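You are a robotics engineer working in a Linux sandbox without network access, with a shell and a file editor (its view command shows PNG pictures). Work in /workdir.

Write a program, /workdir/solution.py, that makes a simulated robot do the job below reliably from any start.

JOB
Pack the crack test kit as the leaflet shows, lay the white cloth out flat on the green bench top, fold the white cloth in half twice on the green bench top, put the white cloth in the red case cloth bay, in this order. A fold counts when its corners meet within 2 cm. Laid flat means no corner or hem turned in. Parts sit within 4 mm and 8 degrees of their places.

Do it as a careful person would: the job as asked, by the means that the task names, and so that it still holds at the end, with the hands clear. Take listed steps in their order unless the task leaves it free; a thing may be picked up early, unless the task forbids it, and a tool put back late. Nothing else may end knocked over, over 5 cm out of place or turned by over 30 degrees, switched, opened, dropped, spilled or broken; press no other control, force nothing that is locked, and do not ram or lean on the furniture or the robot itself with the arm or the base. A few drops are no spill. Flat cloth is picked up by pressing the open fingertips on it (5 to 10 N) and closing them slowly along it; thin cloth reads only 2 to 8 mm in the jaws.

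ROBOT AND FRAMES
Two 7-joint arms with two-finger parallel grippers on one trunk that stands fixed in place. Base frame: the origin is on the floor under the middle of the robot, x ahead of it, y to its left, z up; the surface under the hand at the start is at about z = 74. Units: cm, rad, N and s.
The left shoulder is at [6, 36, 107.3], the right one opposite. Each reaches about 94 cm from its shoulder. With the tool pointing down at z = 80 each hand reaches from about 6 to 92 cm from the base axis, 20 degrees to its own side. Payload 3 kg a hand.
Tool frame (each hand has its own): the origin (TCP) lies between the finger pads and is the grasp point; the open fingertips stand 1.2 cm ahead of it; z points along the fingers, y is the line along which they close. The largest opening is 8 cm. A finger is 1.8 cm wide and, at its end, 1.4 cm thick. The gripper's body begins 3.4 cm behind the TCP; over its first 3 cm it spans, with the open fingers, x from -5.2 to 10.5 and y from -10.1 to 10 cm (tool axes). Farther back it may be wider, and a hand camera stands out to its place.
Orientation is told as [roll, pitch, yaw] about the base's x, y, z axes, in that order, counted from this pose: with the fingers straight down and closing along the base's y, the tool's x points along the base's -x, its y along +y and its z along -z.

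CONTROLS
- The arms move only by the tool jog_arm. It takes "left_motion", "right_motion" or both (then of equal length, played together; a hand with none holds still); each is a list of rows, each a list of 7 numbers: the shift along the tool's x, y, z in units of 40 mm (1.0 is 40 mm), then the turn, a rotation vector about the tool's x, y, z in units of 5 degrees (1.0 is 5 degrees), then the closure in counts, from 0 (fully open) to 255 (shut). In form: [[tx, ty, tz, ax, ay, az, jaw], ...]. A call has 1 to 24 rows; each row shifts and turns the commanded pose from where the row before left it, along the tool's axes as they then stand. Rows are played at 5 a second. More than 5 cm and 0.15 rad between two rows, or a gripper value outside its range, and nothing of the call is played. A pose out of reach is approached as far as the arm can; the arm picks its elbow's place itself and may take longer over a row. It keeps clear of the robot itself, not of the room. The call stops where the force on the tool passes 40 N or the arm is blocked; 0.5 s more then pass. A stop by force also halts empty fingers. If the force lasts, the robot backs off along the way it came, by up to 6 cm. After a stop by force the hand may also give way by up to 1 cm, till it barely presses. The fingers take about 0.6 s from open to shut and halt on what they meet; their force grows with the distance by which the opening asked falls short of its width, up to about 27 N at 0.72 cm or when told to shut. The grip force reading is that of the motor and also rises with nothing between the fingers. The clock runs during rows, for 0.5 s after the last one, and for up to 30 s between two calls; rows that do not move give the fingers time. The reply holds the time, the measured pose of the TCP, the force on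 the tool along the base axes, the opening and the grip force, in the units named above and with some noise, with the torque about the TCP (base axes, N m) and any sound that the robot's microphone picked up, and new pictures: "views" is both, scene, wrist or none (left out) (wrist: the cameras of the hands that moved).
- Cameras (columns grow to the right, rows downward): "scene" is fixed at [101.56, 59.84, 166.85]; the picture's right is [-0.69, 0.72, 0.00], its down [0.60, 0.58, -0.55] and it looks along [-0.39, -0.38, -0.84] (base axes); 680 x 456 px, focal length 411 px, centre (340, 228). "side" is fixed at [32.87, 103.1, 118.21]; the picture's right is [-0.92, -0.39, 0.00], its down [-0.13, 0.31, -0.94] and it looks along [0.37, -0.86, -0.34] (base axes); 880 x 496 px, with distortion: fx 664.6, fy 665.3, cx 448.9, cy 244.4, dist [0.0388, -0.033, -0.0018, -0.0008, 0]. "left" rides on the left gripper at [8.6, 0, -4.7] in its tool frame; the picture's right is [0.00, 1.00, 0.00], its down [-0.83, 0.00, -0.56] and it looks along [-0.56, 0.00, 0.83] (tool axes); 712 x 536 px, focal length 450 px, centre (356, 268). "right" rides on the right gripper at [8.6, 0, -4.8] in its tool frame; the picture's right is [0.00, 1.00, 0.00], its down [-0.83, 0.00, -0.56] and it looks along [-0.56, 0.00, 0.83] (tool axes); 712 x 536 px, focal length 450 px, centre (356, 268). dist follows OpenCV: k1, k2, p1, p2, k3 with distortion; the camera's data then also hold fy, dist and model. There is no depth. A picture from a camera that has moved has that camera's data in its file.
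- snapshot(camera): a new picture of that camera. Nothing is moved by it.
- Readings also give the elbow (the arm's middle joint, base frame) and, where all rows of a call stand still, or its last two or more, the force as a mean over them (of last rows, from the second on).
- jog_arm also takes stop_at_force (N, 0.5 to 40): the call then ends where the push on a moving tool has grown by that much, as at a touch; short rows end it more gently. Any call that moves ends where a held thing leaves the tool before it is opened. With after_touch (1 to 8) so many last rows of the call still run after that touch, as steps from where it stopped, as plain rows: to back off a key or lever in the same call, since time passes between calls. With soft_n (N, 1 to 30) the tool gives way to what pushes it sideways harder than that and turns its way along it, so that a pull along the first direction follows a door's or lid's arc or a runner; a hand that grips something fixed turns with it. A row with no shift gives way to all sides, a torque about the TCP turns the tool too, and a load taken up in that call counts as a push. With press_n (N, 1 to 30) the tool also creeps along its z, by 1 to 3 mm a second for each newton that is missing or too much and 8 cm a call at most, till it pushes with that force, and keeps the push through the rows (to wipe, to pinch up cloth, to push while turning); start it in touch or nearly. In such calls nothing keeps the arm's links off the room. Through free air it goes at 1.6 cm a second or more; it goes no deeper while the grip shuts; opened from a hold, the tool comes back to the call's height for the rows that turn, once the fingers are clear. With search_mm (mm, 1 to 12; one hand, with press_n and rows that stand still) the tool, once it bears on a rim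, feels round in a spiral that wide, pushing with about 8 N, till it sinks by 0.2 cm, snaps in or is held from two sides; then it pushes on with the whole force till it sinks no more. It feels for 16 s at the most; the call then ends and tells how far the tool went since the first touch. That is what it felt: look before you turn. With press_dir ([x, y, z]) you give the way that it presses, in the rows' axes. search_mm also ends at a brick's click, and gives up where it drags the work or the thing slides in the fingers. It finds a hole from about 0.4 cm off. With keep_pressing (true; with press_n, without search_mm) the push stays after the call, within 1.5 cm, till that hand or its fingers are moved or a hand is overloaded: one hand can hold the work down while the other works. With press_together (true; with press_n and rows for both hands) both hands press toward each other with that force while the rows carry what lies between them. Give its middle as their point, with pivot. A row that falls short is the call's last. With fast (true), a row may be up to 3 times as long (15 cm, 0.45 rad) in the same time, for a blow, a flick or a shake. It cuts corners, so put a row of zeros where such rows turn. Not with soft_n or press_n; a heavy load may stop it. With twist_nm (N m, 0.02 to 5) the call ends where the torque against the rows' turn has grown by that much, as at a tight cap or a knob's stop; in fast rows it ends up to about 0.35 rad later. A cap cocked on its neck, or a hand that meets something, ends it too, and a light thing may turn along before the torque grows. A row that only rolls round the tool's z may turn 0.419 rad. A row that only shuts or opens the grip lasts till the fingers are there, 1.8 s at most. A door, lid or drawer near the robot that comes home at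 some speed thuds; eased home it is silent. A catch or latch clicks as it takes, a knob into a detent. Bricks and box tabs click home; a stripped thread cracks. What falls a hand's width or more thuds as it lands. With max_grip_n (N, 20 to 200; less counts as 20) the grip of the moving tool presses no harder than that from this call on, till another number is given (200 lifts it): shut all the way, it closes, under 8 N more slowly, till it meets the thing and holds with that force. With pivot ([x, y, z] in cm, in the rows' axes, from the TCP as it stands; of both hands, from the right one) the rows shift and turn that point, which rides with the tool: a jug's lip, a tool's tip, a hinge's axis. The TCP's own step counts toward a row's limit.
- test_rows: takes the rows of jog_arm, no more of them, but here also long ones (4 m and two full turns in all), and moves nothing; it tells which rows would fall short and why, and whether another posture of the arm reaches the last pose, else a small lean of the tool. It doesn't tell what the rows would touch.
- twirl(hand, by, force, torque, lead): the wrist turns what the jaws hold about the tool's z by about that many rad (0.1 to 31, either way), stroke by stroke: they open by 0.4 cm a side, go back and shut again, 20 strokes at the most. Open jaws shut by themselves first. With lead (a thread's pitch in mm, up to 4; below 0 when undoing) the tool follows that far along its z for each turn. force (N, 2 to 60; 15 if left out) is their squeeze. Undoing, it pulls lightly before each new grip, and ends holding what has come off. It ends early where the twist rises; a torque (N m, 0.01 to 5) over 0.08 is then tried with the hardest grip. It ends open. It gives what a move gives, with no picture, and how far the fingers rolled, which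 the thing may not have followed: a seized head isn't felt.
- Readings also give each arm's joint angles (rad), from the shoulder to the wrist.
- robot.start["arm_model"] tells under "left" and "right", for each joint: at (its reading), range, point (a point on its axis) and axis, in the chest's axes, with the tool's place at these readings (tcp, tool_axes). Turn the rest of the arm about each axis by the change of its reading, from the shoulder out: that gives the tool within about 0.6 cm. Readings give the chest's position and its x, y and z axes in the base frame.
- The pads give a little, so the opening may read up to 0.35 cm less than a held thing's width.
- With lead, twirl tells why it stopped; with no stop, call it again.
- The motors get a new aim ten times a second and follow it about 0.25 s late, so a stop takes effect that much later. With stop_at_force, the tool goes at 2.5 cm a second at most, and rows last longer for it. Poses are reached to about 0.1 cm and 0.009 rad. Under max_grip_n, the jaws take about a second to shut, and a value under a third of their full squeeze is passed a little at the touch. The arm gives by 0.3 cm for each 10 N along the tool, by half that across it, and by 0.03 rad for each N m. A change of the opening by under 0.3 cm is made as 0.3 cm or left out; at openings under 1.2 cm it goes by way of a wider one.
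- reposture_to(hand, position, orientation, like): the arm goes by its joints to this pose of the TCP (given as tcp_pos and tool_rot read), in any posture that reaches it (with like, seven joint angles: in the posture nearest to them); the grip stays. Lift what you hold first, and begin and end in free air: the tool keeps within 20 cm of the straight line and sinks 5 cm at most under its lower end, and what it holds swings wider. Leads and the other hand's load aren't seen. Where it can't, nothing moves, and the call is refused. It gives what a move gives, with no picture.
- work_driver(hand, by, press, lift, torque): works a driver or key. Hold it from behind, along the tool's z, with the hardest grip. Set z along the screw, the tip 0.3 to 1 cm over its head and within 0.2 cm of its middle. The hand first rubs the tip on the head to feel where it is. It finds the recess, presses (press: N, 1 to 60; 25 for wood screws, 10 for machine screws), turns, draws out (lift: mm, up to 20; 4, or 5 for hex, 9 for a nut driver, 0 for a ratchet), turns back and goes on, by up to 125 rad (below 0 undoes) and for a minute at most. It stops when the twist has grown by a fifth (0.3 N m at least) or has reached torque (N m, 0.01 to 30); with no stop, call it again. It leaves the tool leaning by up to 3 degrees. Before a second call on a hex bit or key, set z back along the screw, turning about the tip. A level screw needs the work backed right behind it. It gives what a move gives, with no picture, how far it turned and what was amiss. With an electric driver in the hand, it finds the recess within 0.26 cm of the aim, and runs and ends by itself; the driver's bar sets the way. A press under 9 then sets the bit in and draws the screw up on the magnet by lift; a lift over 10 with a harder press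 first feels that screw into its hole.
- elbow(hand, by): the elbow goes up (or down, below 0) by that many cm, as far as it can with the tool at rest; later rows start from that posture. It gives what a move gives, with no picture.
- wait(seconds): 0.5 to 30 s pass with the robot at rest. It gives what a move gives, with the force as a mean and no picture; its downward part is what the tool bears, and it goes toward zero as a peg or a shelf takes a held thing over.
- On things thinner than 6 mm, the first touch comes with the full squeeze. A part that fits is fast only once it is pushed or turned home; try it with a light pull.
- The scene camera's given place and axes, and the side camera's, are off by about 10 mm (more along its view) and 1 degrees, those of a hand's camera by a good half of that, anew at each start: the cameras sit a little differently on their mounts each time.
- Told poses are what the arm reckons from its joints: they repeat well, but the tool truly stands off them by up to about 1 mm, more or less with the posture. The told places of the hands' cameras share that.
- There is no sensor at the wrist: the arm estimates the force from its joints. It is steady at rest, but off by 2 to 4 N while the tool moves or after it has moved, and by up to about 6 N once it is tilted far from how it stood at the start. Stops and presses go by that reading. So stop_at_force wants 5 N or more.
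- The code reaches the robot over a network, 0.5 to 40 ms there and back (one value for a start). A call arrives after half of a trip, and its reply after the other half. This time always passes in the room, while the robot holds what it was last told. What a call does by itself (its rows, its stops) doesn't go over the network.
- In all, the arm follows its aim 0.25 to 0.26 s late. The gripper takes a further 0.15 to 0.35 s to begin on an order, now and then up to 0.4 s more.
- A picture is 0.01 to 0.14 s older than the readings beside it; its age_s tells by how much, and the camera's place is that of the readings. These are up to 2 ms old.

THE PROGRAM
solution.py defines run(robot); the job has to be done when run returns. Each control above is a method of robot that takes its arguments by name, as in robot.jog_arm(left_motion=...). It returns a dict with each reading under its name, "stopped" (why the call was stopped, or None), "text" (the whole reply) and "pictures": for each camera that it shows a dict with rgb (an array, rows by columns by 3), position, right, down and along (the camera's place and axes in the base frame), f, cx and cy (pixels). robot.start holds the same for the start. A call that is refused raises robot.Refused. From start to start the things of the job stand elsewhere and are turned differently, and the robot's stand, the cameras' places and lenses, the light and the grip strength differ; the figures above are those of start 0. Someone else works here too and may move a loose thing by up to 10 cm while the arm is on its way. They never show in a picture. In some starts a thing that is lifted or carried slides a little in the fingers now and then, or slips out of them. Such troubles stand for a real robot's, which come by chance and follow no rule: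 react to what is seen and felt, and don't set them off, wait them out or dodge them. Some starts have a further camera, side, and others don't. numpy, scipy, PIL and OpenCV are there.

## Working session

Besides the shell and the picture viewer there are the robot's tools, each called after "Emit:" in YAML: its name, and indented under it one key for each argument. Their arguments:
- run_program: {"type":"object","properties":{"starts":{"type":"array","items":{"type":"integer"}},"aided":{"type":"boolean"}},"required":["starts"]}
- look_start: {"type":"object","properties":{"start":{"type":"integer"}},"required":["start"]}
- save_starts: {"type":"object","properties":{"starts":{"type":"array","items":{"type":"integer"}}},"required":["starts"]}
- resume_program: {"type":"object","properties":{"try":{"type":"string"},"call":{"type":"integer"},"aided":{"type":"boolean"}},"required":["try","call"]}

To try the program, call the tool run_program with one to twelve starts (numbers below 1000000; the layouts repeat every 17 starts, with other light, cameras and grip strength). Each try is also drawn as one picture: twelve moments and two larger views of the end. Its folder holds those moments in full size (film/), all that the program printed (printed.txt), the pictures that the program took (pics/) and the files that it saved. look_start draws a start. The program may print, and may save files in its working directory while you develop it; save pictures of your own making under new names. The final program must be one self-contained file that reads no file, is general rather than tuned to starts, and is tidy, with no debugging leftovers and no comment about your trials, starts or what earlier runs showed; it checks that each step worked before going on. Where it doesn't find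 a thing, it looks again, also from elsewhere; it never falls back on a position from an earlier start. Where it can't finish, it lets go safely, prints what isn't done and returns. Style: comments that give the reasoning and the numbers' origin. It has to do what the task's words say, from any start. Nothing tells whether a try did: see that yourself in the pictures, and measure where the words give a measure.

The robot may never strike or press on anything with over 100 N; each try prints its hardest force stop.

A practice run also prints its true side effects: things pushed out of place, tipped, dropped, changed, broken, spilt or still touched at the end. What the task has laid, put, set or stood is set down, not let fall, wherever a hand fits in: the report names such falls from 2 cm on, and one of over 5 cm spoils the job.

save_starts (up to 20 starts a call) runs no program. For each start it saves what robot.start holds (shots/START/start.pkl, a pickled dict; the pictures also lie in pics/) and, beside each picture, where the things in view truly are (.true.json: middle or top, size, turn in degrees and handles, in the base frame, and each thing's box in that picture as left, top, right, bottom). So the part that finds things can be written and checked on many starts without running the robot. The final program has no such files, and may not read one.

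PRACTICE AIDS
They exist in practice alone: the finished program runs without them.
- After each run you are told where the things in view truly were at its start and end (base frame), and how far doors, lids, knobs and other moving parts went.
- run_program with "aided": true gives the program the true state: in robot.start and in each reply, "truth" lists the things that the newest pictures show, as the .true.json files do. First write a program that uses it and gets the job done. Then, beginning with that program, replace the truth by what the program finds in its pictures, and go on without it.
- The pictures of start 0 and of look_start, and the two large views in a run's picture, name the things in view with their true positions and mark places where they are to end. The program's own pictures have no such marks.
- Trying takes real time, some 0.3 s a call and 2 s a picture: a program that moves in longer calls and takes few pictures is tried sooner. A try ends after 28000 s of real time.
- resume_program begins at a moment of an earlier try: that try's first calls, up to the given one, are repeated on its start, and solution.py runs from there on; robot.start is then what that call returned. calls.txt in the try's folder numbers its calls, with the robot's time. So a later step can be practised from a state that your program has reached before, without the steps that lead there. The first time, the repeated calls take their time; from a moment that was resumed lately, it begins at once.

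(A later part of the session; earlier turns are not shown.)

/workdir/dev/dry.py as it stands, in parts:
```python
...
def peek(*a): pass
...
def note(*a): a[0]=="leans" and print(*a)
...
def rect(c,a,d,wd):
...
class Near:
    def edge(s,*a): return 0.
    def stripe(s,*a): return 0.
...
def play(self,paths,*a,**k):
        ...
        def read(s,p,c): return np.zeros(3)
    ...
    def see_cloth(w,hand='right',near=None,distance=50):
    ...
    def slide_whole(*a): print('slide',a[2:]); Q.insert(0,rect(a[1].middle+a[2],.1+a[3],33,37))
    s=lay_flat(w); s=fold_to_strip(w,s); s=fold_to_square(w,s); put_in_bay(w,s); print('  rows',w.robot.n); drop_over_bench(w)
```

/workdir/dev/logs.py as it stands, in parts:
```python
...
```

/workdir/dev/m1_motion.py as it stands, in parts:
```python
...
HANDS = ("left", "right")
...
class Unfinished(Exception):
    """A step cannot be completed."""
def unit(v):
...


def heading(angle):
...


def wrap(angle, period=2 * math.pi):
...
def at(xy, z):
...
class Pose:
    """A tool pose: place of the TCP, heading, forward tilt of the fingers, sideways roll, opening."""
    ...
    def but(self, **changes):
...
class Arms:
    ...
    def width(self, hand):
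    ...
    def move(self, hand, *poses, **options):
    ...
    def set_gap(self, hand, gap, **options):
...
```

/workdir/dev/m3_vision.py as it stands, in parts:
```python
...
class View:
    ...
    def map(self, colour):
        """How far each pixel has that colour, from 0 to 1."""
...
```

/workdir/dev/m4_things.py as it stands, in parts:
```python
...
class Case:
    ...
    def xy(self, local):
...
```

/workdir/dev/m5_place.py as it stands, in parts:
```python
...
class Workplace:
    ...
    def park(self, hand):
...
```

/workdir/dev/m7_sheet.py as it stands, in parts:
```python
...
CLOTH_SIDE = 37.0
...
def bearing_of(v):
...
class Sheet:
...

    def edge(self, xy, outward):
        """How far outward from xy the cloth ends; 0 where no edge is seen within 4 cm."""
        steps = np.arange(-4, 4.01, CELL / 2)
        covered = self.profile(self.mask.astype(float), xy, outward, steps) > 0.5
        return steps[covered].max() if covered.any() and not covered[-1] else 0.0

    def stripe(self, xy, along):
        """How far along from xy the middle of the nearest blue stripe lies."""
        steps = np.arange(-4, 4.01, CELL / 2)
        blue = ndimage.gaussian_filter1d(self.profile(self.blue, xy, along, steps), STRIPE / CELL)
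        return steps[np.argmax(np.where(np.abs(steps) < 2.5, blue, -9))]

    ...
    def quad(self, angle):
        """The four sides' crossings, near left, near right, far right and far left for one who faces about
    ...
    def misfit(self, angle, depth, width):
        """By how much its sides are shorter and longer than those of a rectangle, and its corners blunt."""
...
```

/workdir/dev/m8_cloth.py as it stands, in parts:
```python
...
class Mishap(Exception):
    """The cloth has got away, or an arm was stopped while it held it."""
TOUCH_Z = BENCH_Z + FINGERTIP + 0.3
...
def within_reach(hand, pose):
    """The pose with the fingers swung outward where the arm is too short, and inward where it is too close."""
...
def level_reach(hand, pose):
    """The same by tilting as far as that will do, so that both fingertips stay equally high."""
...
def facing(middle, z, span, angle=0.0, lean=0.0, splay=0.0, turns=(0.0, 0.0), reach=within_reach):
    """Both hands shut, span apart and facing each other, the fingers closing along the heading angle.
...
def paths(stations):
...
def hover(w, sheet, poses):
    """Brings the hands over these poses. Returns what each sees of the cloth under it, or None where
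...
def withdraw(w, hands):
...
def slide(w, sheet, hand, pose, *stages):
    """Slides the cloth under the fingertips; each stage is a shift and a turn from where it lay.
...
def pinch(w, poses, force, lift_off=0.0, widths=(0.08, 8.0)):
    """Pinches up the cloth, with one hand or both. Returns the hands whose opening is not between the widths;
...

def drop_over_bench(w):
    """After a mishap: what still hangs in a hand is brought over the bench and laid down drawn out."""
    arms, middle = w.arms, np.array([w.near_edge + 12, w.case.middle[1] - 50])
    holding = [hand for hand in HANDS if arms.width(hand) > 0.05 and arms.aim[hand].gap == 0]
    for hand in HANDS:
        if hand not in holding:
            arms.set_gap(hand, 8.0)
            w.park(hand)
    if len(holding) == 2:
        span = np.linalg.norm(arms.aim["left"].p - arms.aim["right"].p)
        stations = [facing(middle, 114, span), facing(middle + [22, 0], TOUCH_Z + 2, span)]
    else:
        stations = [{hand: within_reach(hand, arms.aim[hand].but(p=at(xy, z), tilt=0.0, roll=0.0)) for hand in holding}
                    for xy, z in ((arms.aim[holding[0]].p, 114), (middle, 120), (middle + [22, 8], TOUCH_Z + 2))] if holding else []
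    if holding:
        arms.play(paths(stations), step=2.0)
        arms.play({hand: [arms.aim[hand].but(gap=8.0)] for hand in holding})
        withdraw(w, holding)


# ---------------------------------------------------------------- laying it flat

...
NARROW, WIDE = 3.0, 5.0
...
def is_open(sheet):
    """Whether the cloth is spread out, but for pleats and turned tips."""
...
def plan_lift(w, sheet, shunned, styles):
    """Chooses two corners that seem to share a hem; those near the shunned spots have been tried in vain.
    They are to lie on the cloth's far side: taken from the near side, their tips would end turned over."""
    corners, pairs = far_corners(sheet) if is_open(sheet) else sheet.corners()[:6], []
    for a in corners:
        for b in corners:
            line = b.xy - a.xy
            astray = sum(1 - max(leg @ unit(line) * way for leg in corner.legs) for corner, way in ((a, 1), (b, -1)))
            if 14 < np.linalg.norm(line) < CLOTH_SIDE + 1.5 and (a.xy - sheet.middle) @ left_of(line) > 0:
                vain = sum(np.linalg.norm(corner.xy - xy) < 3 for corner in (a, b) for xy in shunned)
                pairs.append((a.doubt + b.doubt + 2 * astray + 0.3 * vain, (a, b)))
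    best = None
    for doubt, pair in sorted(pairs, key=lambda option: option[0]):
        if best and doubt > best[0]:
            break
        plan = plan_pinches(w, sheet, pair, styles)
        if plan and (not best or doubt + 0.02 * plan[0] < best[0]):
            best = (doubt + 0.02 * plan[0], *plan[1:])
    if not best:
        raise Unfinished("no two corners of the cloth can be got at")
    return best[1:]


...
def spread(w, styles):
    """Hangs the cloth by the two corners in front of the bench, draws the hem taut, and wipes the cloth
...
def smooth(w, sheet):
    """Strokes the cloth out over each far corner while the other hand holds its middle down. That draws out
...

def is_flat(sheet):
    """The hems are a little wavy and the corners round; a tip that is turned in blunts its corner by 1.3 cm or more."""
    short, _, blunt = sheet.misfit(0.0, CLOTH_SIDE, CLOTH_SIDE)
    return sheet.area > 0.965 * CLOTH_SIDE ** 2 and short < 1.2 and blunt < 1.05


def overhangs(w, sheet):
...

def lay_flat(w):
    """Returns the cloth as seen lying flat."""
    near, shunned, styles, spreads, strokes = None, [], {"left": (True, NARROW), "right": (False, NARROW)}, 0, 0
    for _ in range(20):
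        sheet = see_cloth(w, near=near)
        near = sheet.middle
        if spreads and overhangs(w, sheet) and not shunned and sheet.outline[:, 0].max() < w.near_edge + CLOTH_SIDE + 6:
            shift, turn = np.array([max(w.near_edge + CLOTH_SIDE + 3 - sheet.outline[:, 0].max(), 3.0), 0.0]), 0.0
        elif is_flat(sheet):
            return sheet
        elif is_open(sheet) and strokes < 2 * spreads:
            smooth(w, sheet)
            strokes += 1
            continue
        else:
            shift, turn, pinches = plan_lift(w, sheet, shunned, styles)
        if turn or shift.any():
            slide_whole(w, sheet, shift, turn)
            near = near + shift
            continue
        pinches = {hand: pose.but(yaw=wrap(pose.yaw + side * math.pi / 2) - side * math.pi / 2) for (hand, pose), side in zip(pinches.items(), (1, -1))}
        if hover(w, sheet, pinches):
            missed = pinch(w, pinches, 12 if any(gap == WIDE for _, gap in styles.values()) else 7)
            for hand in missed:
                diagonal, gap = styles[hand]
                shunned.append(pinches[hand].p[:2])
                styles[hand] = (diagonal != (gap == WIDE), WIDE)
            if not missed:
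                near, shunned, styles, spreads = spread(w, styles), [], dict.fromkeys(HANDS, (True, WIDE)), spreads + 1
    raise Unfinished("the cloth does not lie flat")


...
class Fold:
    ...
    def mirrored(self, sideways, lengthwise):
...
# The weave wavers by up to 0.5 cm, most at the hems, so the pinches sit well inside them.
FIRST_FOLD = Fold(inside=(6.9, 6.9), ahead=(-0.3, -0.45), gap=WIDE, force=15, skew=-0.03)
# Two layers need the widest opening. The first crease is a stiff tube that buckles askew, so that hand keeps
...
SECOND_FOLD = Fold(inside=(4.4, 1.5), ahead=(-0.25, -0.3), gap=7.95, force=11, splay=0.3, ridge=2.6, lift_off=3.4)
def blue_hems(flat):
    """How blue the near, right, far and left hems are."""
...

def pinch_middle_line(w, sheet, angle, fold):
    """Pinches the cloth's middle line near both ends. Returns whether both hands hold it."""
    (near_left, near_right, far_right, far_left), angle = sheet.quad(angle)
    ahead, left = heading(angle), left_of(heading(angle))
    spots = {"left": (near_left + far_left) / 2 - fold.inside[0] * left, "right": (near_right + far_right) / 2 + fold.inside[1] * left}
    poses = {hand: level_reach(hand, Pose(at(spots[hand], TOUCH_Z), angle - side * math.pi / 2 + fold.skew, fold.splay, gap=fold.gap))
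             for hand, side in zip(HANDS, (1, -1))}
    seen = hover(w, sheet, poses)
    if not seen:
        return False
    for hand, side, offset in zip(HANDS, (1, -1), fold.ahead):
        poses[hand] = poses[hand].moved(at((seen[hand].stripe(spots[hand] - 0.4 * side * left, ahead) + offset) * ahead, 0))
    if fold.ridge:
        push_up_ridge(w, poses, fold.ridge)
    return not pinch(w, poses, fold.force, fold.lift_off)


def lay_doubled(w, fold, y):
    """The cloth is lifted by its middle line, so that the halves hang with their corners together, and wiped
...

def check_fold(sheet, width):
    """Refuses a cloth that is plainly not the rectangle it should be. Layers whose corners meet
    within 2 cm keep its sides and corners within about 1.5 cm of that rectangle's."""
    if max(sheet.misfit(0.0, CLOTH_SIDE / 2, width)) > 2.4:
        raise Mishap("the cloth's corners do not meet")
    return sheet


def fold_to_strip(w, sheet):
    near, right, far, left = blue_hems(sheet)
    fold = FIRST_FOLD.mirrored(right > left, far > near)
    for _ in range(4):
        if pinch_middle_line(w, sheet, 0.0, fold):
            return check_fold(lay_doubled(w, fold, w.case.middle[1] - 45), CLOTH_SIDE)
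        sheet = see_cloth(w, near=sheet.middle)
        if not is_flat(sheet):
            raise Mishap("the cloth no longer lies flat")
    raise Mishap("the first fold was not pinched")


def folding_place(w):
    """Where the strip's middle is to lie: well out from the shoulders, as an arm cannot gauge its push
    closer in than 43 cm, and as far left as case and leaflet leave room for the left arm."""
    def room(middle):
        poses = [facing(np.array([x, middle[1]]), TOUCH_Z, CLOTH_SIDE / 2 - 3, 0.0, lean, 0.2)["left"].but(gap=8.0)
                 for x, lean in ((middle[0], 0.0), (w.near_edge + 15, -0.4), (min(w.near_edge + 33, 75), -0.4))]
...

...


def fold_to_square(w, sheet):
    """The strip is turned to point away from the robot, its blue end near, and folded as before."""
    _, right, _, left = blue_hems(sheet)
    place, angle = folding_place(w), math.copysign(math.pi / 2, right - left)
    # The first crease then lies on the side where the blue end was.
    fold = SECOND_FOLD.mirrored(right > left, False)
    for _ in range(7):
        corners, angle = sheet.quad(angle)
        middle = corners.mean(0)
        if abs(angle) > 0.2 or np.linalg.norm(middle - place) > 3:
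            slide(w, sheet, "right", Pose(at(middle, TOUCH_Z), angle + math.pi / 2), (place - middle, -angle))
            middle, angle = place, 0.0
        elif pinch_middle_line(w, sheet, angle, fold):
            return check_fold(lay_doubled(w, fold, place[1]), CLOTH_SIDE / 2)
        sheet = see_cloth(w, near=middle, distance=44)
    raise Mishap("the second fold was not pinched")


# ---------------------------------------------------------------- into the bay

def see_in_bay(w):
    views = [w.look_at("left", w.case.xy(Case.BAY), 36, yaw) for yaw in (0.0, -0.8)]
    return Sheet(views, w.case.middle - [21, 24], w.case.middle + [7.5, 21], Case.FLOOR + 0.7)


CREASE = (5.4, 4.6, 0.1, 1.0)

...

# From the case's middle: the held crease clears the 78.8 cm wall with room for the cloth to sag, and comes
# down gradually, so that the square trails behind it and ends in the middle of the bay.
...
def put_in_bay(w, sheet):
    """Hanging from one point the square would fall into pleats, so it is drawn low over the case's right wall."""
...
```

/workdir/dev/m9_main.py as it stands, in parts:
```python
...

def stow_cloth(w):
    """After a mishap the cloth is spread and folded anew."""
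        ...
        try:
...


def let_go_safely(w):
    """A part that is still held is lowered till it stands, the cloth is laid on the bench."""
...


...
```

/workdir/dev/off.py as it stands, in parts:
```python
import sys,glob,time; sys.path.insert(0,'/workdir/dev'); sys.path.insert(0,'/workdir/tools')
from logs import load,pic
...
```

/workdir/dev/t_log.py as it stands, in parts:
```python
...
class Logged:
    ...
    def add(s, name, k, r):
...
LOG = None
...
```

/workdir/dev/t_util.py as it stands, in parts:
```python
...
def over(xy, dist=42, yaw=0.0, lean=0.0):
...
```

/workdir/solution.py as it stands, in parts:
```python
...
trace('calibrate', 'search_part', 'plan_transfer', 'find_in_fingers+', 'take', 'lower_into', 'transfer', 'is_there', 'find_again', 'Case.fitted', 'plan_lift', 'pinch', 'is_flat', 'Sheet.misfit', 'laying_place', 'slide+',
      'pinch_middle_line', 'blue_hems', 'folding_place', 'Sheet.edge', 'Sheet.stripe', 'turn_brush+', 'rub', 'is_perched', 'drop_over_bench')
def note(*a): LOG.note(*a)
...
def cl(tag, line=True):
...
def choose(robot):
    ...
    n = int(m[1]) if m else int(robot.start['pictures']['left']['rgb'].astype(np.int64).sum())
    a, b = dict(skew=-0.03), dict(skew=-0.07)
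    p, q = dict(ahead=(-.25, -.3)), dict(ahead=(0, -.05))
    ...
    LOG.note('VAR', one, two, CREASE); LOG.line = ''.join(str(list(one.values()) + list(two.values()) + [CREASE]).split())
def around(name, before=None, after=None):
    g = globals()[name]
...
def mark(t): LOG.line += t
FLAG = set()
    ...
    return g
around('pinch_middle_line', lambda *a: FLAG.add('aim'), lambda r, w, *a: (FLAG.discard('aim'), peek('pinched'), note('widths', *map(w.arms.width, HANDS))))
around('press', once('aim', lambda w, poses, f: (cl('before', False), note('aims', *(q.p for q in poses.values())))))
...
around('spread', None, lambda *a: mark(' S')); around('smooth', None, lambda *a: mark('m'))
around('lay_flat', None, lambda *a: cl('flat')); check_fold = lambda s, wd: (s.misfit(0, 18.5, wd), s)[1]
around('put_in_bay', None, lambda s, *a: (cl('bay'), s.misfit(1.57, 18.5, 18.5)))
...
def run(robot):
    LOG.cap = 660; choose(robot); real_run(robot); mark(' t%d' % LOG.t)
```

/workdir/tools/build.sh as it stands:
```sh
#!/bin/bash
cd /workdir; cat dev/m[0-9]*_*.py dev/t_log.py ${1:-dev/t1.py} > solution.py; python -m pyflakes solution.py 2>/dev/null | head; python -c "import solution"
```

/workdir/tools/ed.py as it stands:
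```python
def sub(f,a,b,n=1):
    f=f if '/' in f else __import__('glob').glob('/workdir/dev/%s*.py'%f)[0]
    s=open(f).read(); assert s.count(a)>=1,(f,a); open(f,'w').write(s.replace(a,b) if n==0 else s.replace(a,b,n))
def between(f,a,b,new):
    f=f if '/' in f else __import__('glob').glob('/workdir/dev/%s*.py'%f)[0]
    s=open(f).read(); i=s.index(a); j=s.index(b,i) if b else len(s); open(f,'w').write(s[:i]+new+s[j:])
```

```bash
cd /workdir && python3 - <<'E'
import sys; sys.path.insert(0,'/workdir/tools')
from ed import *
between('m8','def drop_over_bench(w):','# ---------------------------------------------------------------- laying it flat','''def lay_down_loosely(w):
    """After a mishap: what hangs in the hands is brought over the bench and laid down drawn out.
    By one corner the cloth hangs 48 cm deep."""
    arms, near = w.arms, np.array([w.near_edge, w.case.middle[1]])
    holding = [hand for hand in HANDS if arms.width(hand) > 0.05 and arms.aim[hand].gap == 0]
    for hand in HANDS:
        if hand not in holding:
            arms.set_gap(hand, 8.0)
            w.park(hand)
    if len(holding) == 2:
        span = np.linalg.norm(arms.aim["left"].p - arms.aim["right"].p)
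        arms.play(paths([facing(near + [12, -50], 114, span), facing(near + [34, -50], TOUCH_Z + 2, span)]), step=2.0)
    elif holding:
        hand, = holding
        way = [(22, -38, 124), (20, -84, TOUCH_Z + 2)] if hand == "right" else [(12, -50, 120), (34, -42, TOUCH_Z + 2)]
        way = [at(arms.aim[hand].p, 112)] + [at(near + [x, y], z) for x, y, z in way]
        arms.move(hand, *(within_reach(hand, Pose(p, gap=0.0)) for p in way), step=2.0)
    if holding:
        arms.play({hand: [arms.aim[hand].but(gap=4.0)] for hand in holding})
        withdraw(w, holding)


''')
sub('m8','def pinch_middle_line(w, sheet, angle, fold):\n    """Pinches the cloth\'s middle line near both ends. Returns whether both hands hold it."""','def pinch_middle_line(w, sheet, angle, fold, thickest=8.0):\n    """Pinches the cloth\'s middle line near both ends. Returns whether both hands hold it."""')
sub('m8','return not pinch(w, poses, fold.force, fold.lift_off)','return not pinch(w, poses, fold.force, fold.lift_off, (0.08, thickest))')
sub('m8','skew=-0.03)','skew=-0.07)')
between('m8','def check_fold(','def fold_to_strip','''def corners_meet(sheet, width):
    """Layers whose corners are within 2 cm keep the outline within about 1.55 cm of the rectangle it should be."""
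    return max(sheet.misfit(0.0, CLOTH_SIDE / 2, width)) < 1.55


def shake_out(w, sheet, side):
    """Undoes the folds: lifted by the top layer of a near corner, left (0) or right (1), the cloth falls open."""
    for gap, force, thickest in ((NARROW, 7, 0.3), (WIDE, 6, 0.3), (WIDE, 10, 0.3), (WIDE, 12, 8.0)):
        corners = sheet.quad(0.0)[0]
        inward = unit(unit(corners[1 - side] - corners[side]) + unit(corners[3 - side] - corners[side]))
        grasp = {"right": Pose(at(corners[side] + (gap + 0.6) * inward, TOUCH_Z + 0.2), wrap(bearing_of(inward) - math.pi / 2, math.pi), gap=gap)}
        if hover(w, sheet, grasp) and not pinch(w, grasp, force, widths=(0.08, thickest)):
            return lay_down_loosely(w)
        sheet = see_cloth(w, near=sheet.middle)


''')
between('m8','def fold_to_strip','def folding_place','''def fold_to_strip(w, sheet):
    near, right, far, left = blue_hems(sheet)
    fold = FIRST_FOLD.mirrored(right > left, far > near)
    for _ in range(4):
        if pinch_middle_line(w, sheet, 0.0, fold):
            return lay_doubled(w, fold, w.case.middle[1] - 45)
        sheet = see_cloth(w, near=sheet.middle)
        if not is_flat(sheet):
            raise Mishap("the cloth no longer lies flat")
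    raise Mishap("the first fold was not pinched")


''')
between('m8','def fold_to_square','# ---------------------------------------------------------------- into the bay','''def fold_to_square(w, sheet):
    """The strip is turned to point away from the robot, its blue end near, and folded as before.
    Returns the square, and the side on which its four corners lie, left (0) or right (1)."""
    _, right, _, left = blue_hems(sheet)
    place, angle = folding_place(w), math.copysign(math.pi / 2, right - left)
    # The first crease then lies on the side where the blue end was.
    fold = SECOND_FOLD.mirrored(right > left, False)
    # An even pleat of two layers reads 0.3 to 0.5 cm. A thicker one has doubled or rolled to one side,
    # which would set the halves off; it is drawn flat and pinched again, twice at the most.
    limits = [0.55, 0.55]
    for _ in range(8):
        corners, angle = sheet.quad(angle)
        middle = corners.mean(0)
        if abs(angle) > 0.2 or np.linalg.norm(middle - place) > 3:
            slide(w, sheet, "right", Pose(at(middle, TOUCH_Z), angle + math.pi / 2), (place - middle, -angle))
            middle, angle = place, 0.0
        elif pinch_middle_line(w, sheet, angle, fold, limits.pop() if limits else 8.0):
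            return lay_doubled(w, fold, place[1]), int(right <= left)
        sheet = see_cloth(w, near=middle, distance=44)
    raise Mishap("the second fold was not pinched")


''')
between('m8','CREASE = (5.4','# From the case\'s middle','''CREASE = (5.4, 4.6, 0.25)


def take_by_crease(w, sheet):
    """Slides the square beside the case, its second crease toward it, and pinches that crease with the left hand."""
    place, ahead, angle = w.case.xy((-8.0, -38)), w.case.yaw + math.pi / 2, 0.0
    gap, inside, roll = CREASE
    # The crease reads 0.3 to 0.5 cm. Less is the outer layer alone; more is a pleat behind the crease, which fans the layers out.
    for force, thickest in ((10, 0.6), (10, 0.6), (16, 8.0), (16, 8.0)):
        corners, angle = sheet.quad(angle)
        middle = corners.mean(0)
        if np.linalg.norm(middle - place) > 3 or abs(angle - ahead) > 0.15:
            slide(w, sheet, "right", Pose(at(middle, TOUCH_Z + 0.3), angle), (place - middle, ahead - angle))
            sheet = see_cloth(w, "left", place, 36)
            corners, angle = sheet.quad(ahead)
        # One finger stands on the bench as a wall; the other starts inside and rolls the crease against it.
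        # The hand is rolled so that the wall finger stays down while the other rides up on the layers.
        crease = (corners[2] + corners[3]) / 2
        grasp = {"left": Pose(at(crease + (gap / 2 - inside) * heading(angle), TOUCH_Z + 0.3), angle - math.pi / 2, roll=-roll, gap=gap)}
        if hover(w, sheet, grasp) and not pinch(w, grasp, force, widths=(0.27, thickest)):
            return
        sheet = see_cloth(w, "left", place, 36)
    raise Mishap("the crease was not pinched")


''')
between('m9','def stow_cloth','def let_go_safely','''def fold_twice(w, may_undo):
    """Returns the square as it lies on the bench, or None where a fold came out badly and was undone."""
    w.doing = 1
    flat = lay_flat(w)
    w.doing = 2
    strip = fold_to_strip(w, flat)
    if may_undo and not corners_meet(strip, CLOTH_SIDE):
        return shake_out(w, strip, 1)
    square, open_side = fold_to_square(w, strip)
    if not corners_meet(square, CLOTH_SIDE / 2):
        if may_undo:
            return shake_out(w, square, open_side)
        print("Not done for certain: the cloth's corners may be over 2 cm apart.")
    return square


def stow_cloth(w):
    """After a bad fold or a mishap the cloth is spread and folded anew."""
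    for rounds_left in (2, 1, 0):
        try:
            square = fold_twice(w, rounds_left > 0)
            if square:
                w.doing = 3
                return put_in_bay(w, square)
        except Mishap as mishap:
            if not rounds_left:
                raise Unfinished(mishap) from None
            lay_down_loosely(w)


''')
sub('m9','drop_over_bench','lay_down_loosely',0)
between('m7','    def edge(self','    def stripe(self','')
E
grep -n "\.edge(\|drop_over_bench\|check_fold" dev/m[0-9]*_*.py; cat dev/t_log.py | head -70; cat dev/dry.py
```

```text
import pickle, traceback
class Logged:
    """dev only: logs every call; truth goes to the log and is hidden from the program"""
    def __init__(s, robot):
        s._r = robot; s.start = robot.start; s.Refused = robot.Refused; s.log = []; s.notes = []; s.T = {}; s.t = 0; s.cap = 1e9; s.line = ''; s.add('start', {}, robot.start)
    def add(s, name, k, r):
        e = {a: b for a, b in r.items() if a != 'pictures'}
        e['pictures'] = {c: {a: b for a, b in p.items() if a != 'rgb'} for c, p in (r.get('pictures') or {}).items()}
        s.log.append((name, k, e)); s.t = r.get('t', s.t)
        for t in r.get('truth') or []: s.T[t['name']] = t
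        if r.get('stopped'): s.note('STOP', r['stopped'][:200])
    def note(s, *a):
        with np.printoptions(precision=2, suppress=True, linewidth=200):
            s.notes.append('[%d %.0fs] ' % (len(s.log) - 1, s.t) + ' '.join('%.2f' % v if isinstance(v, float) else str(v) for v in a))
    def __getattr__(s, name):
        def f(**k):
            if s.t > s.cap: raise RuntimeError('cap')
            r = getattr(s._r, name)(**k); s.add(name, k, r); return r
        return f
    def save(s):
        pickle.dump(s.log, open('log.pkl', 'wb')); open('notes.txt', 'w').write('\n'.join(s.notes) + '\n')

LOG = None
def short(v):
    if isinstance(v, Part): return '%s%s%s' % (v.kind.name, np.round(v.foot, 2).tolist(), ('y%.2f' % v.yaw if v.kind.half_length else '') + ('' if v.axes[2, 2] > .999 else ' up%s' % np.round(v.axes[:, 2], 2).tolist()))
    if isinstance(v, Pose): return 'P%s y%.2f t%.2f r%.2f g%.1f' % (np.round(v.p, 1).tolist(), v.yaw, v.tilt, v.roll, v.gap)
    if isinstance(v, Case): return 'case%s %.3f' % (np.round(v.middle, 2).tolist(), v.yaw)
    if isinstance(v, Kind): return v.name
    if isinstance(v, (float, np.floating)): return '%.2f' % v
    if isinstance(v, np.ndarray): return str(np.round(v, 2).tolist()) if v.size <= 12 else 'arr'
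    if isinstance(v, (tuple, list)): return '(' + ' '.join(short(a) for a in v[:6]) + ')'
    if isinstance(v, dict): return '{' + ' '.join('%s:%s' % (a, short(b)) for a, b in v.items()) + '}'
    if isinstance(v, (str, bool, int, np.bool_, np.integer)) or v is None: return str(v)
    return getattr(v, 'brief', '-')

def traced(f, name, args=False):
    def g(*a, **k):
        r = f(*a, **k); LOG.note(name, short([x for x in a if short(x) != '-']) if args else '', '->', short(r)); return r
    return g

def trace(*names):
    for n in names:
        args = n.endswith('+'); n = n.rstrip('+')
        if '.' in n:
            c, m = n.split('.'); setattr(globals()[c], m, traced(getattr(globals()[c], m), n, args))
        else: globals()[n] = traced(globals()[n], n, args)

def logged(go):
    def run(robot):
        global LOG
        LOG = Logged(robot)
        try: go(LOG)
        except Exception: LOG.note(traceback.format_exc()); LOG.line += ' ' + traceback.format_exc().strip().split('\n')[-1][:90]
        finally: LOG.save(); print(LOG.line)
    return run
# dry run of the cloth steps with a fake robot that only integrates rows
__name__='x'
exec(open('/workdir/dev/o5.py').read())
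import pickle
VAR={"bay":[(5.4,4.6,10)],"inside":(4.4,1.5),"ridge":2.6,"ridge_gap":7,"lift_off":4.8,"rise":.9,"inch":1.4,"lean":1,"splay":.3,"aim":(-.2,-.2),"roll":.18,"carry":.6}
def second_errors(): return (0,0)
def peek(*a): pass
def both_layers(*a): return True
def note(*a): a[0]=="leans" and print(*a)
def note_cloth(t): pass
class Fake:
    def __init__(s):
        s.P={'left':(np.array([36.,52,110]),TOOL_DOWN.copy(),8.),'right':(np.array([36.,-52,110]),TOOL_DOWN.copy(),8.)}; s.n=0; s.start=s.rep(); s.worst=[]
    def rep(s):
        r={'stopped':None,'text':''}
        for h,(p,R,g) in s.P.items():
            r.update({h+'_tcp_pos':p,h+'_tool_rot':Rotation.from_matrix(R@TOOL_DOWN).as_euler('xyz'),h+'_width':max(g,.4),h+'_grip_force':20 if g<.1 else 0,h+'_wrist_force':[0,0,0],h+'_joint angles':[0]*7})
        return r
    def test_rows(s,**k): return {'text':''}
    def jog_arm(s,**k):
        for h in HANDS:
            rows=k.get(h+'_motion',[]); assert len(rows)<=24
            for r in rows:
                p,R,g=s.P[h]; assert np.linalg.norm(r[:3])*4<=5 and np.linalg.norm(r[3:6])*5/57.3<=.15,r
                s.P[h]=(p+R@np.array(r[:3])*4,R@Rotation.from_rotvec(np.array(r[3:6])*5,degrees=True).as_matrix(),8-r[6]*8/255)
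            s.n+=len(rows)/ (2 if len([x for x in k if 'motion' in x])==2 else 1)
        return s.rep()
def rect(c,a,d,wd):
    s=Sheet.__new__(Sheet); s.low=np.array([20.,-80]); g=lattice(np.arange(700),np.arange(1300)).reshape(700,1300,2)*CELL+s.low
    l=np.abs((g-c)@turn_z(a)[:2,:2]); s.mask=(l[...,0]<d/2)&(l[...,1]<wd/2); s.area=s.mask.sum()*.01; s.found=s.whole=True; s.light=s.mask*1.; s.blue=s.mask*0.
    contour = max(cv2.findContours(s.mask.astype(np.uint8), cv2.RETR_EXTERNAL, cv2.CHAIN_APPROX_NONE)[0], key=len); s.outline=s.low+CELL*contour[:,0,::-1]; s.middle=np.array(c,float); s.depth=CELL*ndimage.distance_transform_edt(s.mask); return s
class Near:
    def edge(s,*a): return 0.
    def stripe(s,*a): return 0.
close_up=lambda *a:Near()
_play=Arms.play
import traceback
def play(self,paths,*a,**k):
    who=[f.name for f in traceback.extract_stack() if f.name not in ('<module>','play','move','carry','travel','go','park','set_gap')]
    steps=self._steps(paths,2.0,.13)
    for h in paths:
        P=Postures(h,[q[h] for q in steps]); sp=P.spare.min(); cl=P.clearance(W.obstacles()).min()
        if sp<0 or cl<.3: print('   !!',h,who[-2:],'spare %.1f clear %.1f'%(sp,cl))
    return _play(self,paths,*a,**k)
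Arms.play=play
for n in eval(sys.argv[1]):
    w,T=fake(n); W=w; w.robot=Fake(); w.arms=Arms(w.robot); e,cy=w.near_edge,w.case.middle[1]
    for k in KINDS: w.parts[k.name]=w.home(k)
    class V:
        def project(s,p): return p
        def read(s,p,c): return np.zeros(3)
    w.look=lambda h:V()
    lx,y=laying_place(w,(math.pi/4,0)); fp,fa=folding_place(w),0.; R=turn_z(fa)[:2,:2]
    print(n,'case',w.case.middle,'line',lx,y-cy,'place',fp-(e,cy))
    Q=[rect((e+22,y),.1,33,37),rect((e+22,y),.1,34,37),rect((e+22,y),0,37,37),rect((e+20,cy-45),0,18.5,37),rect(fp,fa,37,18.5),rect((e+20,fp[1]),fa,18.5,18.5),rect(w.case.xy((-8.5,-38)),1.55,18.5,18.5)]
    def see_cloth(w,hand='right',near=None,distance=50):
        w.look_at(hand,Q[0].middle,distance,0.); return Q.pop(0) if len(Q)>1 else Q[0]
    def see_in_bay(w): return rect(w.case.xy(Case.BAY),1.55,18.5,18.5)
    def slide_whole(*a): print('slide',a[2:]); Q.insert(0,rect(a[1].middle+a[2],.1+a[3],33,37))
    s=lay_flat(w); s=fold_to_strip(w,s); s=fold_to_square(w,s); put_in_bay(w,s); print('  rows',w.robot.n); drop_over_bench(w)
```

```bash
cd /workdir && python3 - <<'E'
import sys; sys.path.insert(0,'/workdir/tools')
from ed import *
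between('m8','def shake_out(','def fold_to_strip','')
sub('m8','''def is_flat(sheet):''','''def shake_out(w, sheet, side):
    """Lifted by the top layer of one near corner, the left (side 1) or the right (-1), a folded cloth falls open."""
    inward = unit([1, -side])
    for gap, force, thickest in ((NARROW, 7, 0.3), (WIDE, 6, 0.3), (WIDE, 10, 0.3), (WIDE, 12, 8.0)):
        tip = sheet.outline[np.argmin(sheet.outline @ inward)]
        grasp = {"right": level_reach("right", Pose(at(tip + (gap / 2 + 3.2) * inward, TOUCH_Z), side * math.pi / 4, gap=gap))}
        if hover(w, sheet, grasp) and not pinch(w, grasp, force, widths=(0.08, thickest)):
            return lay_down_loosely(w)
        sheet = see_cloth(w, near=sheet.middle)


def is_flat(sheet):''')
sub('m8','''    if not best:
        raise Unfinished("no two corners of the cloth can be got at")
    return best[1:]''','''    return best and best[1:]''')
sub('m8','''They are to lie on the cloth's far side: taken from the near side, their tips would end turned over."""''','''They are to lie on the cloth's far side: taken from the near side, their tips would end turned over.
    Returns the shift and turn that the cloth needs first and the pinches, or None."""''')
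between('m8','def lay_flat(w):','        if turn or shift.any():','''def lay_flat(w):
    """Returns the cloth as seen lying flat."""
    near, shunned, styles = None, [], {"left": (True, NARROW), "right": (False, NARROW)}
    spreads, strokes, shakes, area_before = 0, 0, 0, 0.0
    for _ in range(24):
        sheet = see_cloth(w, near=near)
        near = sheet.middle
        if spreads and overhangs(w, sheet) and not shunned and sheet.outline[:, 0].max() < w.near_edge + CLOTH_SIDE + 6:
            plan = (np.array([max(w.near_edge + CLOTH_SIDE + 3 - sheet.outline[:, 0].max(), 3.0), 0.0]), 0.0, None)
        elif is_flat(sheet):
            return sheet
        elif is_open(sheet) and strokes < 2 * spreads:
            smooth(w, sheet)
            strokes += 1
            continue
        else:
            # Spreading that opens it no further has taken creases for corners.
            plan = (is_open(sheet) or sheet.area > 1.05 * area_before) and plan_lift(w, sheet, shunned, styles)
        if not plan:
            shake_out(w, sheet, 1 if shakes % 2 else -1)
            near, shunned, shakes, area_before = None, [], shakes + 1, 0.0
            continue
        shift, turn, pinches = plan
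''')
sub('m8','''                near, shunned, styles, spreads = spread(w, styles), [], dict.fromkeys(HANDS, (True, WIDE)), spreads + 1
''','''                near, shunned, styles = spread(w, styles), [], dict.fromkeys(HANDS, (True, WIDE))
                spreads, area_before = spreads + 1, sheet.area
''')
sub('m8','left (0) or right (1)."""','left (1) or right (-1)."""')
sub('m8','int(right <= left)','1 if right > left else -1')
sub('m9','shake_out(w, strip, 1)','shake_out(w, strip, -1)')
s=open('dev/t1.py').read()
s=s.replace("'Sheet.edge', ","").replace("'drop_over_bench'","'lay_down_loosely', 'shake_out', 'slide_whole+'")
i=s.index("    a, b = dict(skew"); j=s.index("def around")
s=s[:i]+'''    D, E = (5.4, 4.6, 0.25), (4.4, 3.4, 0.25)
    table = [('', D), ('', E), ('strip', D), ('', D), ('square', E), ('', E), ('strip', D), ('re', D), ('square', D), ('', E), ('strip', E), ('re', E)]
    force, CREASE = table[(n - 215) % 12]
    FLAG.add(force)
    LOG.note('VAR', force, CREASE); LOG.line = force + str(CREASE[0])
real_meet, real_middle = corners_meet, pinch_middle_line
def corners_meet(sheet, width):
    ok, tag = real_meet(sheet, width), 'strip' if width > 30 else 'square'
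    if tag in FLAG: FLAG.discard(tag); return False
    return ok
def pinch_middle_line(w, sheet, angle, fold, thickest=8.0):
    if fold.ridge and 're' in FLAG: FLAG.discard('re'); thickest = 0.1
    return real_middle(w, sheet, angle, fold, thickest)
'''+s[j:]
s=s.replace("; check_fold = lambda s, wd: (s.misfit(0, 18.5, wd), s)[1]","\naround('unpinch', lambda w, poses, *a: (cl('rejected', False), mark(' U' + '/'.join('%.2f' % w.arms.width(h) for h in poses)) if len(a) == 0 else None), lambda r, w, poses, *a: None)\naround('shake_out', None, lambda *a: mark(' shaken'))")
s=s.replace("lambda r, w, *a: (FLAG.discard('aim'), peek('pinched'), note('widths', *map(w.arms.width, HANDS)))","lambda r, w, *a: (FLAG.discard('aim'), r and (peek('pinched'), note('widths', *map(w.arms.width, HANDS))))")
s=s.replace("LOG.cap = 660","LOG.cap = 670")
open('dev/t1.py','w').write(s)
s=open('dev/dry.py').read()
s=s.replace("s=fold_to_square(w,s); put_in_bay(w,s); print('  rows',w.robot.n); drop_over_bench(w)","st=s; s,side=fold_to_square(w,s); corners_meet(s,18.5); shake_out(w,s,-1); shake_out(w,s,1); shake_out(w,st,-1); put_in_bay(w,s); print('  rows',w.robot.n); lay_down_loosely(w)")
open('dev/dry.py','w').write(s)
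E
bash tools/build.sh && cat dev/t1.py | sed -n 14,60p && head -5 dev/off.py && timeout 300 python3 dev/dry.py "[0,3,8,14]"
```

```text
    for h in hands: LOG.snapshot(camera=h)
    cl(tag, False)
def choose(robot):
    global FIRST_FOLD, SECOND_FOLD, CREASE
    import os, re
    m = re.search(r'start(\d+)', os.getcwd())
    n = int(m[1]) if m else int(robot.start['pictures']['left']['rgb'].astype(np.int64).sum())
    D, E = (5.4, 4.6, 0.25), (4.4, 3.4, 0.25)
    table = [('', D), ('', E), ('strip', D), ('', D), ('square', E), ('', E), ('strip', D), ('re', D), ('square', D), ('', E), ('strip', E), ('re', E)]
    force, CREASE = table[(n - 215) % 12]
    FLAG.add(force)
    LOG.note('VAR', force, CREASE); LOG.line = force + str(CREASE[0])
real_meet, real_middle = corners_meet, pinch_middle_line
def corners_meet(sheet, width):
    ok, tag = real_meet(sheet, width), 'strip' if width > 30 else 'square'
    if tag in FLAG: FLAG.discard(tag); return False
    return ok
def pinch_middle_line(w, sheet, angle, fold, thickest=8.0):
    if fold.ridge and 're' in FLAG: FLAG.discard('re'); thickest = 0.1
    return real_middle(w, sheet, angle, fold, thickest)
def around(name, before=None, after=None):
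    g = globals()[name]
    def h(*a, **k):
        if before: before(*a)
        try: r = g(*a, **k)
        except (Mishap, Unfinished) as e: LOG.note('RAISED', name, e); LOG.line += ' !' + name; raise
        if after: after(r, *a)
        return r
    globals()[name] = h
def mark(t): LOG.line += t
FLAG = set()
def once(flag, f):
    def g(*a):
        if flag in FLAG: FLAG.discard(flag); f(*a)
    return g
around('pinch_middle_line', lambda *a: FLAG.add('aim'), lambda r, w, *a: (FLAG.discard('aim'), r and (peek('pinched'), note('widths', *map(w.arms.width, HANDS)))))
around('press', once('aim', lambda w, poses, f: (cl('before', False), note('aims', *(q.p for q in poses.values())))))
around('lay_doubled', lambda *a: FLAG.add('hang'), lambda s, w, fold, y: cl('square' if fold.ridge else 'strip'))
around('carry', None, once('hang', lambda *a: peek('hanging')))
around('take_by_crease', None, lambda r, w, s: (peek('bay pinch', ['left']), note(' width', w.arms.width('left'))))
around('pack', None, lambda r, w: mark(' packed %d' % LOG.t))
around('spread', None, lambda *a: mark(' S')); around('smooth', None, lambda *a: mark('m'))
around('lay_flat', None, lambda *a: cl('flat'))
around('unpinch', lambda w, poses, *a: (cl('rejected', False), mark(' U' + '/'.join('%.2f' % w.arms.width(h) for h in poses)) if len(a) == 0 else None), lambda r, w, poses, *a: None)
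around('shake_out', None, lambda *a: mark(' shaken'))
around('put_in_bay', None, lambda s, *a: (cl('bay'), s.misfit(1.57, 18.5, 18.5)))
real_run = run
import sys,glob,time; sys.path.insert(0,'/workdir/dev'); sys.path.insert(0,'/workdir/tools')
from logs import load,pic
from mont import mont
for f in sorted(glob.glob('/workdir/dev/m[0-9]*_*.py')): exec(compile(open(f).read(),f,'exec'))
np.set_printoptions(precision=2,suppress=True,linewidth=170)
0 case [60.5 35. ] line 34.0 -54.0 place [ 22.5 -38. ]
  rows 1943.0
3 case [50.5 20. ] line 34.8 -43.0 place [ 26.8 -38. ]
   !! right ['lay_flat', 'spread'] spare -0.3 clear 2.7
   !! right ['shake_out', 'hover'] spare -3.3 clear 16.4
   !! right ['pinch', 'press'] spare -6.8 clear 6.3
   !! right ['pinch', 'press'] spare -9.5 clear 4.5
   !! right ['pinch', 'press'] spare -9.5 clear 4.5
   !! right ['pinch', 'close_fingers'] spare -9.5 clear 4.5
   !! right ['shake_out', 'pinch'] spare -6.9 clear 6.2
   !! right ['pinch', 'unpinch'] spare -10.1 clear 4.1
   !! right ['pinch', 'unpinch'] spare -10.1 clear 4.1
   !! right ['unpinch', 'withdraw'] spare -7.5 clear 5.9
   !! right ['see_cloth', 'look_at'] spare -3.3 clear 16.4
   !! right ['shake_out', 'hover'] spare -3.3 clear 16.4
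   !! right ['pinch', 'press'] spare -6.8 clear 6.3
   !! right ['pinch', 'press'] spare -9.5 clear 4.5
   !! right ['pinch', 'press'] spare -9.5 clear 4.5
   !! right ['pinch', 'close_fingers'] spare -9.5 clear 4.5
   !! right ['shake_out', 'pinch'] spare -6.9 clear 6.2
   !! right ['pinch', 'unpinch'] spare -10.1 clear 4.1
   !! right ['pinch', 'unpinch'] spare -10.1 clear 4.1
   !! right ['unpinch', 'withdraw'] spare -7.5 clear 5.9
   !! right ['see_cloth', 'look_at'] spare -3.3 clear 16.4
   !! right ['shake_out', 'hover'] spare -3.3 clear 16.4
   !! right ['pinch', 'press'] spare -6.8 clear 6.3
   !! right ['pinch', 'press'] spare -9.5 clear 4.5
   !! right ['pinch', 'press'] spare -9.5 clear 4.5
   !! right ['pinch', 'close_fingers'] spare -9.5 clear 4.5
   !! right ['shake_out', 'pinch'] spare -6.9 clear 6.2
   !! right ['shake_out', 'lay_down_loosely'] spare -5.6 clear 6.9
   !! right ['shake_out', 'hover'] spare -3.3 clear 16.4
   !! right ['pinch', 'press'] spare -6.8 clear 6.3
   !! right ['pinch', 'press'] spare -9.5 clear 4.5
   !! right ['pinch', 'press'] spare -9.5 clear 4.5
   !! right ['pinch', 'close_fingers'] spare -9.5 clear 4.5
   !! right ['shake_out', 'pinch'] spare -6.9 clear 6.2
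   !! right ['pinch', 'unpinch'] spare -10.1 clear 4.1
   !! right ['pinch', 'unpinch'] spare -10.1 clear 4.1
   !! right ['unpinch', 'withdraw'] spare -7.5 clear 5.9
   !! right ['see_cloth', 'look_at'] spare -3.3 clear 16.4
   !! right ['shake_out', 'hover'] spare -3.3 clear 16.4
   !! right ['pinch', 'press'] spare -6.8 clear 6.3
   !! right ['pinch', 'press'] spare -9.5 clear 4.5
   !! right ['pinch', 'press'] spare -9.5 clear 4.5
   !! right ['pinch', 'close_fingers'] spare -9.5 clear 4.5
   !! right ['shake_out', 'pinch'] spare -6.9 clear 6.2
   !! right ['pinch', 'unpinch'] spare -10.1 clear 4.1
   !! right ['pinch', 'unpinch'] spare -10.1 clear 4.1
   !! right ['unpinch', 'withdraw'] spare -7.5 clear 5.9
   !! right ['see_cloth', 'look_at'] spare -3.3 clear 16.4
   !! right ['shake_out', 'hover'] spare -3.3 clear 16.4
   !! right ['pinch', 'press'] spare -6.8 clear 6.3
   !! right ['pinch', 'press'] spare -9.5 clear 4.5
   !! right ['pinch', 'press'] spare -9.5 clear 4.5
   !! right ['pinch', 'close_fingers'] spare -9.5 clear 4.5
   !! right ['shake_out', 'pinch'] spare -6.9 clear 6.2
   !! right ['shake_out', 'lay_down_loosely'] spare -5.6 clear 6.9
   !! left ['pinch', 'press'] spare -0.4 clear 4.4
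   !! left ['pinch', 'press'] spare -0.6 clear 3.1
   !! left ['pinch', 'press'] spare -0.6 clear 3.1
   !! left ['pinch', 'close_fingers'] spare -0.6 clear 3.1
   !! left ['take_by_crease', 'pinch'] spare -0.4 clear 4.2
  rows 1943.0
8 case [65.5 35. ] line 31.0 -53.0 place [ 22.5 -38. ]
slide (array([-4.,  2.]), 0.0)
   !! left ['spread', 'unpinch'] spare -0.0 clear 2.4
  rows 1942.0
14 case [45.5 35. ] line 39.8 -43.0 place [ 31.8 -38. ]
   !! right ['fold_to_square', 'lay_doubled'] spare -0.0 clear 1.8
   !! right ['shake_out', 'hover'] spare -3.9 clear 16.4
   !! right ['pinch', 'press'] spare -6.7 clear 6.3
   !! right ['pinch', 'press'] spare -9.5 clear 4.5
   !! right ['pinch', 'press'] spare -9.5 clear 4.5
   !! right ['pinch', 'close_fingers'] spare -9.5 clear 4.5
   !! right ['shake_out', 'pinch'] spare -6.8 clear 6.2
   !! right ['pinch', 'unpinch'] spare -10.1 clear 4.1
   !! right ['pinch', 'unpinch'] spare -10.1 clear 4.1
   !! right ['unpinch', 'withdraw'] spare -7.4 clear 5.9
   !! right ['see_cloth', 'look_at'] spare -2.8 clear 16.4
   !! right ['see_cloth', 'look_at'] spare -0.8 clear 17.4
   !! left ['pinch', 'press'] spare -1.3 clear 4.4
   !! left ['pinch', 'press'] spare -3.0 clear 3.1
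   !! left ['pinch', 'press'] spare -3.0 clear 3.1
   !! left ['pinch', 'close_fingers'] spare -3.0 clear 3.1
   !! left ['take_by_crease', 'pinch'] spare -1.4 clear 4.2
   !! left ['put_in_bay'] spare -1.8 clear 1.6
  rows 1921.0
```

```bash
cd /workdir && grep -n "class Postures" -A62 dev/m2_room.py | cut -d- -f2-
```

```text
43:class Postures:
    """How an arm stands, elbow up, for each of a list of tool poses (link lengths from arm_model)."""

    def __init__(self, hand, poses):
        p, yaw, tilt, roll = (np.array(v) for v in zip(*((q.p, q.yaw, q.tilt, q.roll) for q in poses)))
        self.p, self.axes, self.gap = p, Pose(p, yaw, tilt, roll).axes, max(q.gap for q in poses)
        fingers = self.axes[..., 2]
        flange = p - 20.7 * fingers
        wrist = flange + 8.8 * unit(SHOULDER[hand] - flange)
        for _ in range(3):
            span = np.linalg.norm(wrist - SHOULDER[hand], axis=-1)
            line = unit(wrist - SHOULDER[hand])
            left = unit(np.cross(UP, line))
            # Upper arm (32.7) and forearm (39.3) form a triangle; the forearm's axis is 0.21 rad steeper.
            drop = np.arccos(np.clip((39.3 ** 2 + span ** 2 - 32.7 ** 2) / (78.6 * span), -1, 1))[:, None] + 0.21
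            forearm = np.cos(drop) * line - np.sin(drop) * np.cross(line, left)
            hinge = np.cross(forearm, fingers)
            # The wrist's hinge is square to forearm and fingers. It stays level when they are in line.
            level = np.abs(dot(fingers, left)) < 0.15
            across = unit(np.where(level[:, None], left - dot(left, fingers)[:, None] * fingers, hinge))
            wrist = flange - 8.8 * np.cross(fingers, across)
        twist = yaw + wrap(np.arctan2(-dot(across, self.axes[..., 0]), dot(across, self.axes[..., 1])) - yaw)
        twist *= 1 if hand == "left" else -1
        bend = np.arctan2(dot(hinge, across), dot(forearm, fingers))
        # Margins in cm (a rad counts 10): elbow stretched or folded, the last joint's ends, wrist bent
        # too far either way, and a hinge that stands on end.
        self.elbow_spare = np.minimum(71.3 - span, span - 27.0)
        self.spare = np.min([self.elbow_spare, 10 * (1.9 - twist), 10 * (twist + 3.45), 10 * (2.25 - bend),
                             10 * (bend - np.where(level, -0.3, 0.3)), 10 * dot(across, left) - 2], axis=0)
        # Balls that cover the wrist, its housing (13 cm to the arm's left) and the forearm.
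        back, side, self.radii = np.array([(0, 0, 5.6), (0, 4, 5.3), (0, 8.5, 5.0), (7, 8, 4.2), (14, 7, 4.0),
                                           (20, 3, 5.5), (27, 0, 6.0)]).T
        self.balls = wrist[:, None] - back[:, None] * forearm[:, None] + side[:, None] * across[:, None]

    def body(self, load=None):
        """Balls that cover the arm and a load's points (tool frame): their places in each pose, and their radii."""
        local = np.vstack([HAND_POINTS, finger_points(self.gap)] + ([] if load is None else [load]))
        points = np.concatenate([self.p[:, None] + local @ self.axes.transpose(0, 2, 1), self.balls], 1)
        return points, np.r_[np.zeros(len(local)), self.radii]

    def clearance(self, columns, load=None):
        """The least distance from the obstacles. These are solid down to the bench, so a clear pose
        can also be reached straight from above."""
        points, radii = self.body(load)
        over_bench = points[:, :len(HAND_POINTS), 2].min(1) - BENCH_Z
        return np.min([over_bench] + [(column.distance(points) - radii).min(1) for column in columns], axis=0)

    def distance(self, other):
        """How far the hand and wrist are from those of the other arm, each in its first pose."""
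        (mine, my_radii), (its, its_radii) = (arm.body() for arm in (self, other))
        return (np.linalg.norm(mine[0][:, None] - its[0], axis=-1) - my_radii[:, None] - its_radii).min()


def between(a, b):
    count = math.ceil(max(np.linalg.norm(b.p - a.p) / 2.0, abs(b.yaw - a.yaw) / 0.2, abs(b.tilt - a.tilt) / 0.2, 1))
    return [a.toward(b, i / count) for i in range(count + 1)]


def route(hand, start, goal, columns, load=None, margin=1.5):
    """Up, across and down: the lowest way that clears everything by the margin."""
    options = []
    for z in np.arange(min(start.p[2], goal.p[2]), max(start.p[2], goal.p[2], 120.0) + 1, 1.5):
        ends = [q.at_height(max(z, q.p[2])) for q in (start, goal)]
```

```bash
cd /workdir && python3 - <<'E'
import sys; sys.path.insert(0,'/workdir/tools')
from ed import *
sub('m8','''    inward = unit([1, -side])
''','''    inward, too_near = unit([1, -side]), 50 - sheet.outline[:, 0].min()
    # Closer in, the arm cannot gauge its push.
    if too_near > 5 and sheet.area < 0.6 * CLOTH_SIDE ** 2:
        slide(w, sheet, "right", Pose(at(sheet.middle, TOUCH_Z)), ([too_near, 0], 0.0))
        sheet = see_cloth(w, near=sheet.middle + [too_near, 0])
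''')
s=open('dev/dry.py').read()
s=s.replace("corners_meet(s,18.5); shake_out(w,s,-1); shake_out(w,s,1); shake_out(w,st,-1);","corners_meet(s,18.5); Q.insert(0,rect((59.2,fp[1]),0,18.5,18.5)); shake_out(w,s,-1);  Q.insert(0,rect((59.2,cy-45),0,18.5,37)); shake_out(w,st,-1);")
open('dev/dry.py','w').write(s)
E
bash tools/build.sh && timeout 300 python3 dev/dry.py "[3,8,14]" | uniq | head -40; python3 -c "import solution"
```

```text
3 case [50.5 20. ] line 34.8 -43.0 place [ 26.8 -38. ]
   !! right ['lay_flat', 'spread'] spare -0.3 clear 2.7
   !! right ['shake_out', 'hover'] spare -3.3 clear 16.4
   !! right ['pinch', 'press'] spare -6.8 clear 6.3
   !! right ['pinch', 'press'] spare -9.5 clear 4.5
   !! right ['pinch', 'close_fingers'] spare -9.5 clear 4.5
   !! right ['shake_out', 'pinch'] spare -6.9 clear 6.2
   !! right ['pinch', 'unpinch'] spare -10.1 clear 4.1
   !! right ['unpinch', 'withdraw'] spare -7.5 clear 5.9
   !! right ['see_cloth', 'look_at'] spare -3.3 clear 16.4
   !! right ['shake_out', 'hover'] spare -3.3 clear 16.4
   !! right ['pinch', 'press'] spare -6.8 clear 6.3
   !! right ['pinch', 'press'] spare -9.5 clear 4.5
   !! right ['pinch', 'close_fingers'] spare -9.5 clear 4.5
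   !! right ['shake_out', 'pinch'] spare -6.9 clear 6.2
   !! right ['pinch', 'unpinch'] spare -10.1 clear 4.1
   !! right ['unpinch', 'withdraw'] spare -7.5 clear 5.9
   !! right ['see_cloth', 'look_at'] spare -3.3 clear 16.4
   !! right ['shake_out', 'hover'] spare -3.3 clear 16.4
   !! right ['pinch', 'press'] spare -6.8 clear 6.3
   !! right ['pinch', 'press'] spare -9.5 clear 4.5
   !! right ['pinch', 'close_fingers'] spare -9.5 clear 4.5
   !! right ['shake_out', 'pinch'] spare -6.9 clear 6.2
   !! right ['shake_out', 'lay_down_loosely'] spare -5.6 clear 6.9
   !! right ['shake_out', 'hover'] spare -3.3 clear 16.4
   !! right ['pinch', 'press'] spare -6.8 clear 6.3
   !! right ['pinch', 'press'] spare -9.5 clear 4.5
   !! right ['pinch', 'close_fingers'] spare -9.5 clear 4.5
   !! right ['shake_out', 'pinch'] spare -6.9 clear 6.2
   !! right ['pinch', 'unpinch'] spare -10.1 clear 4.1
   !! right ['unpinch', 'withdraw'] spare -7.5 clear 5.9
   !! right ['see_cloth', 'look_at'] spare -3.3 clear 16.4
   !! right ['shake_out', 'hover'] spare -3.3 clear 16.4
   !! right ['pinch', 'press'] spare -6.8 clear 6.3
   !! right ['pinch', 'press'] spare -9.5 clear 4.5
   !! right ['pinch', 'close_fingers'] spare -9.5 clear 4.5
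   !! right ['shake_out', 'pinch'] spare -6.9 clear 6.2
   !! right ['pinch', 'unpinch'] spare -10.1 clear 4.1
   !! right ['unpinch', 'withdraw'] spare -7.5 clear 5.9
   !! right ['see_cloth', 'look_at'] spare -3.3 clear 16.4
```

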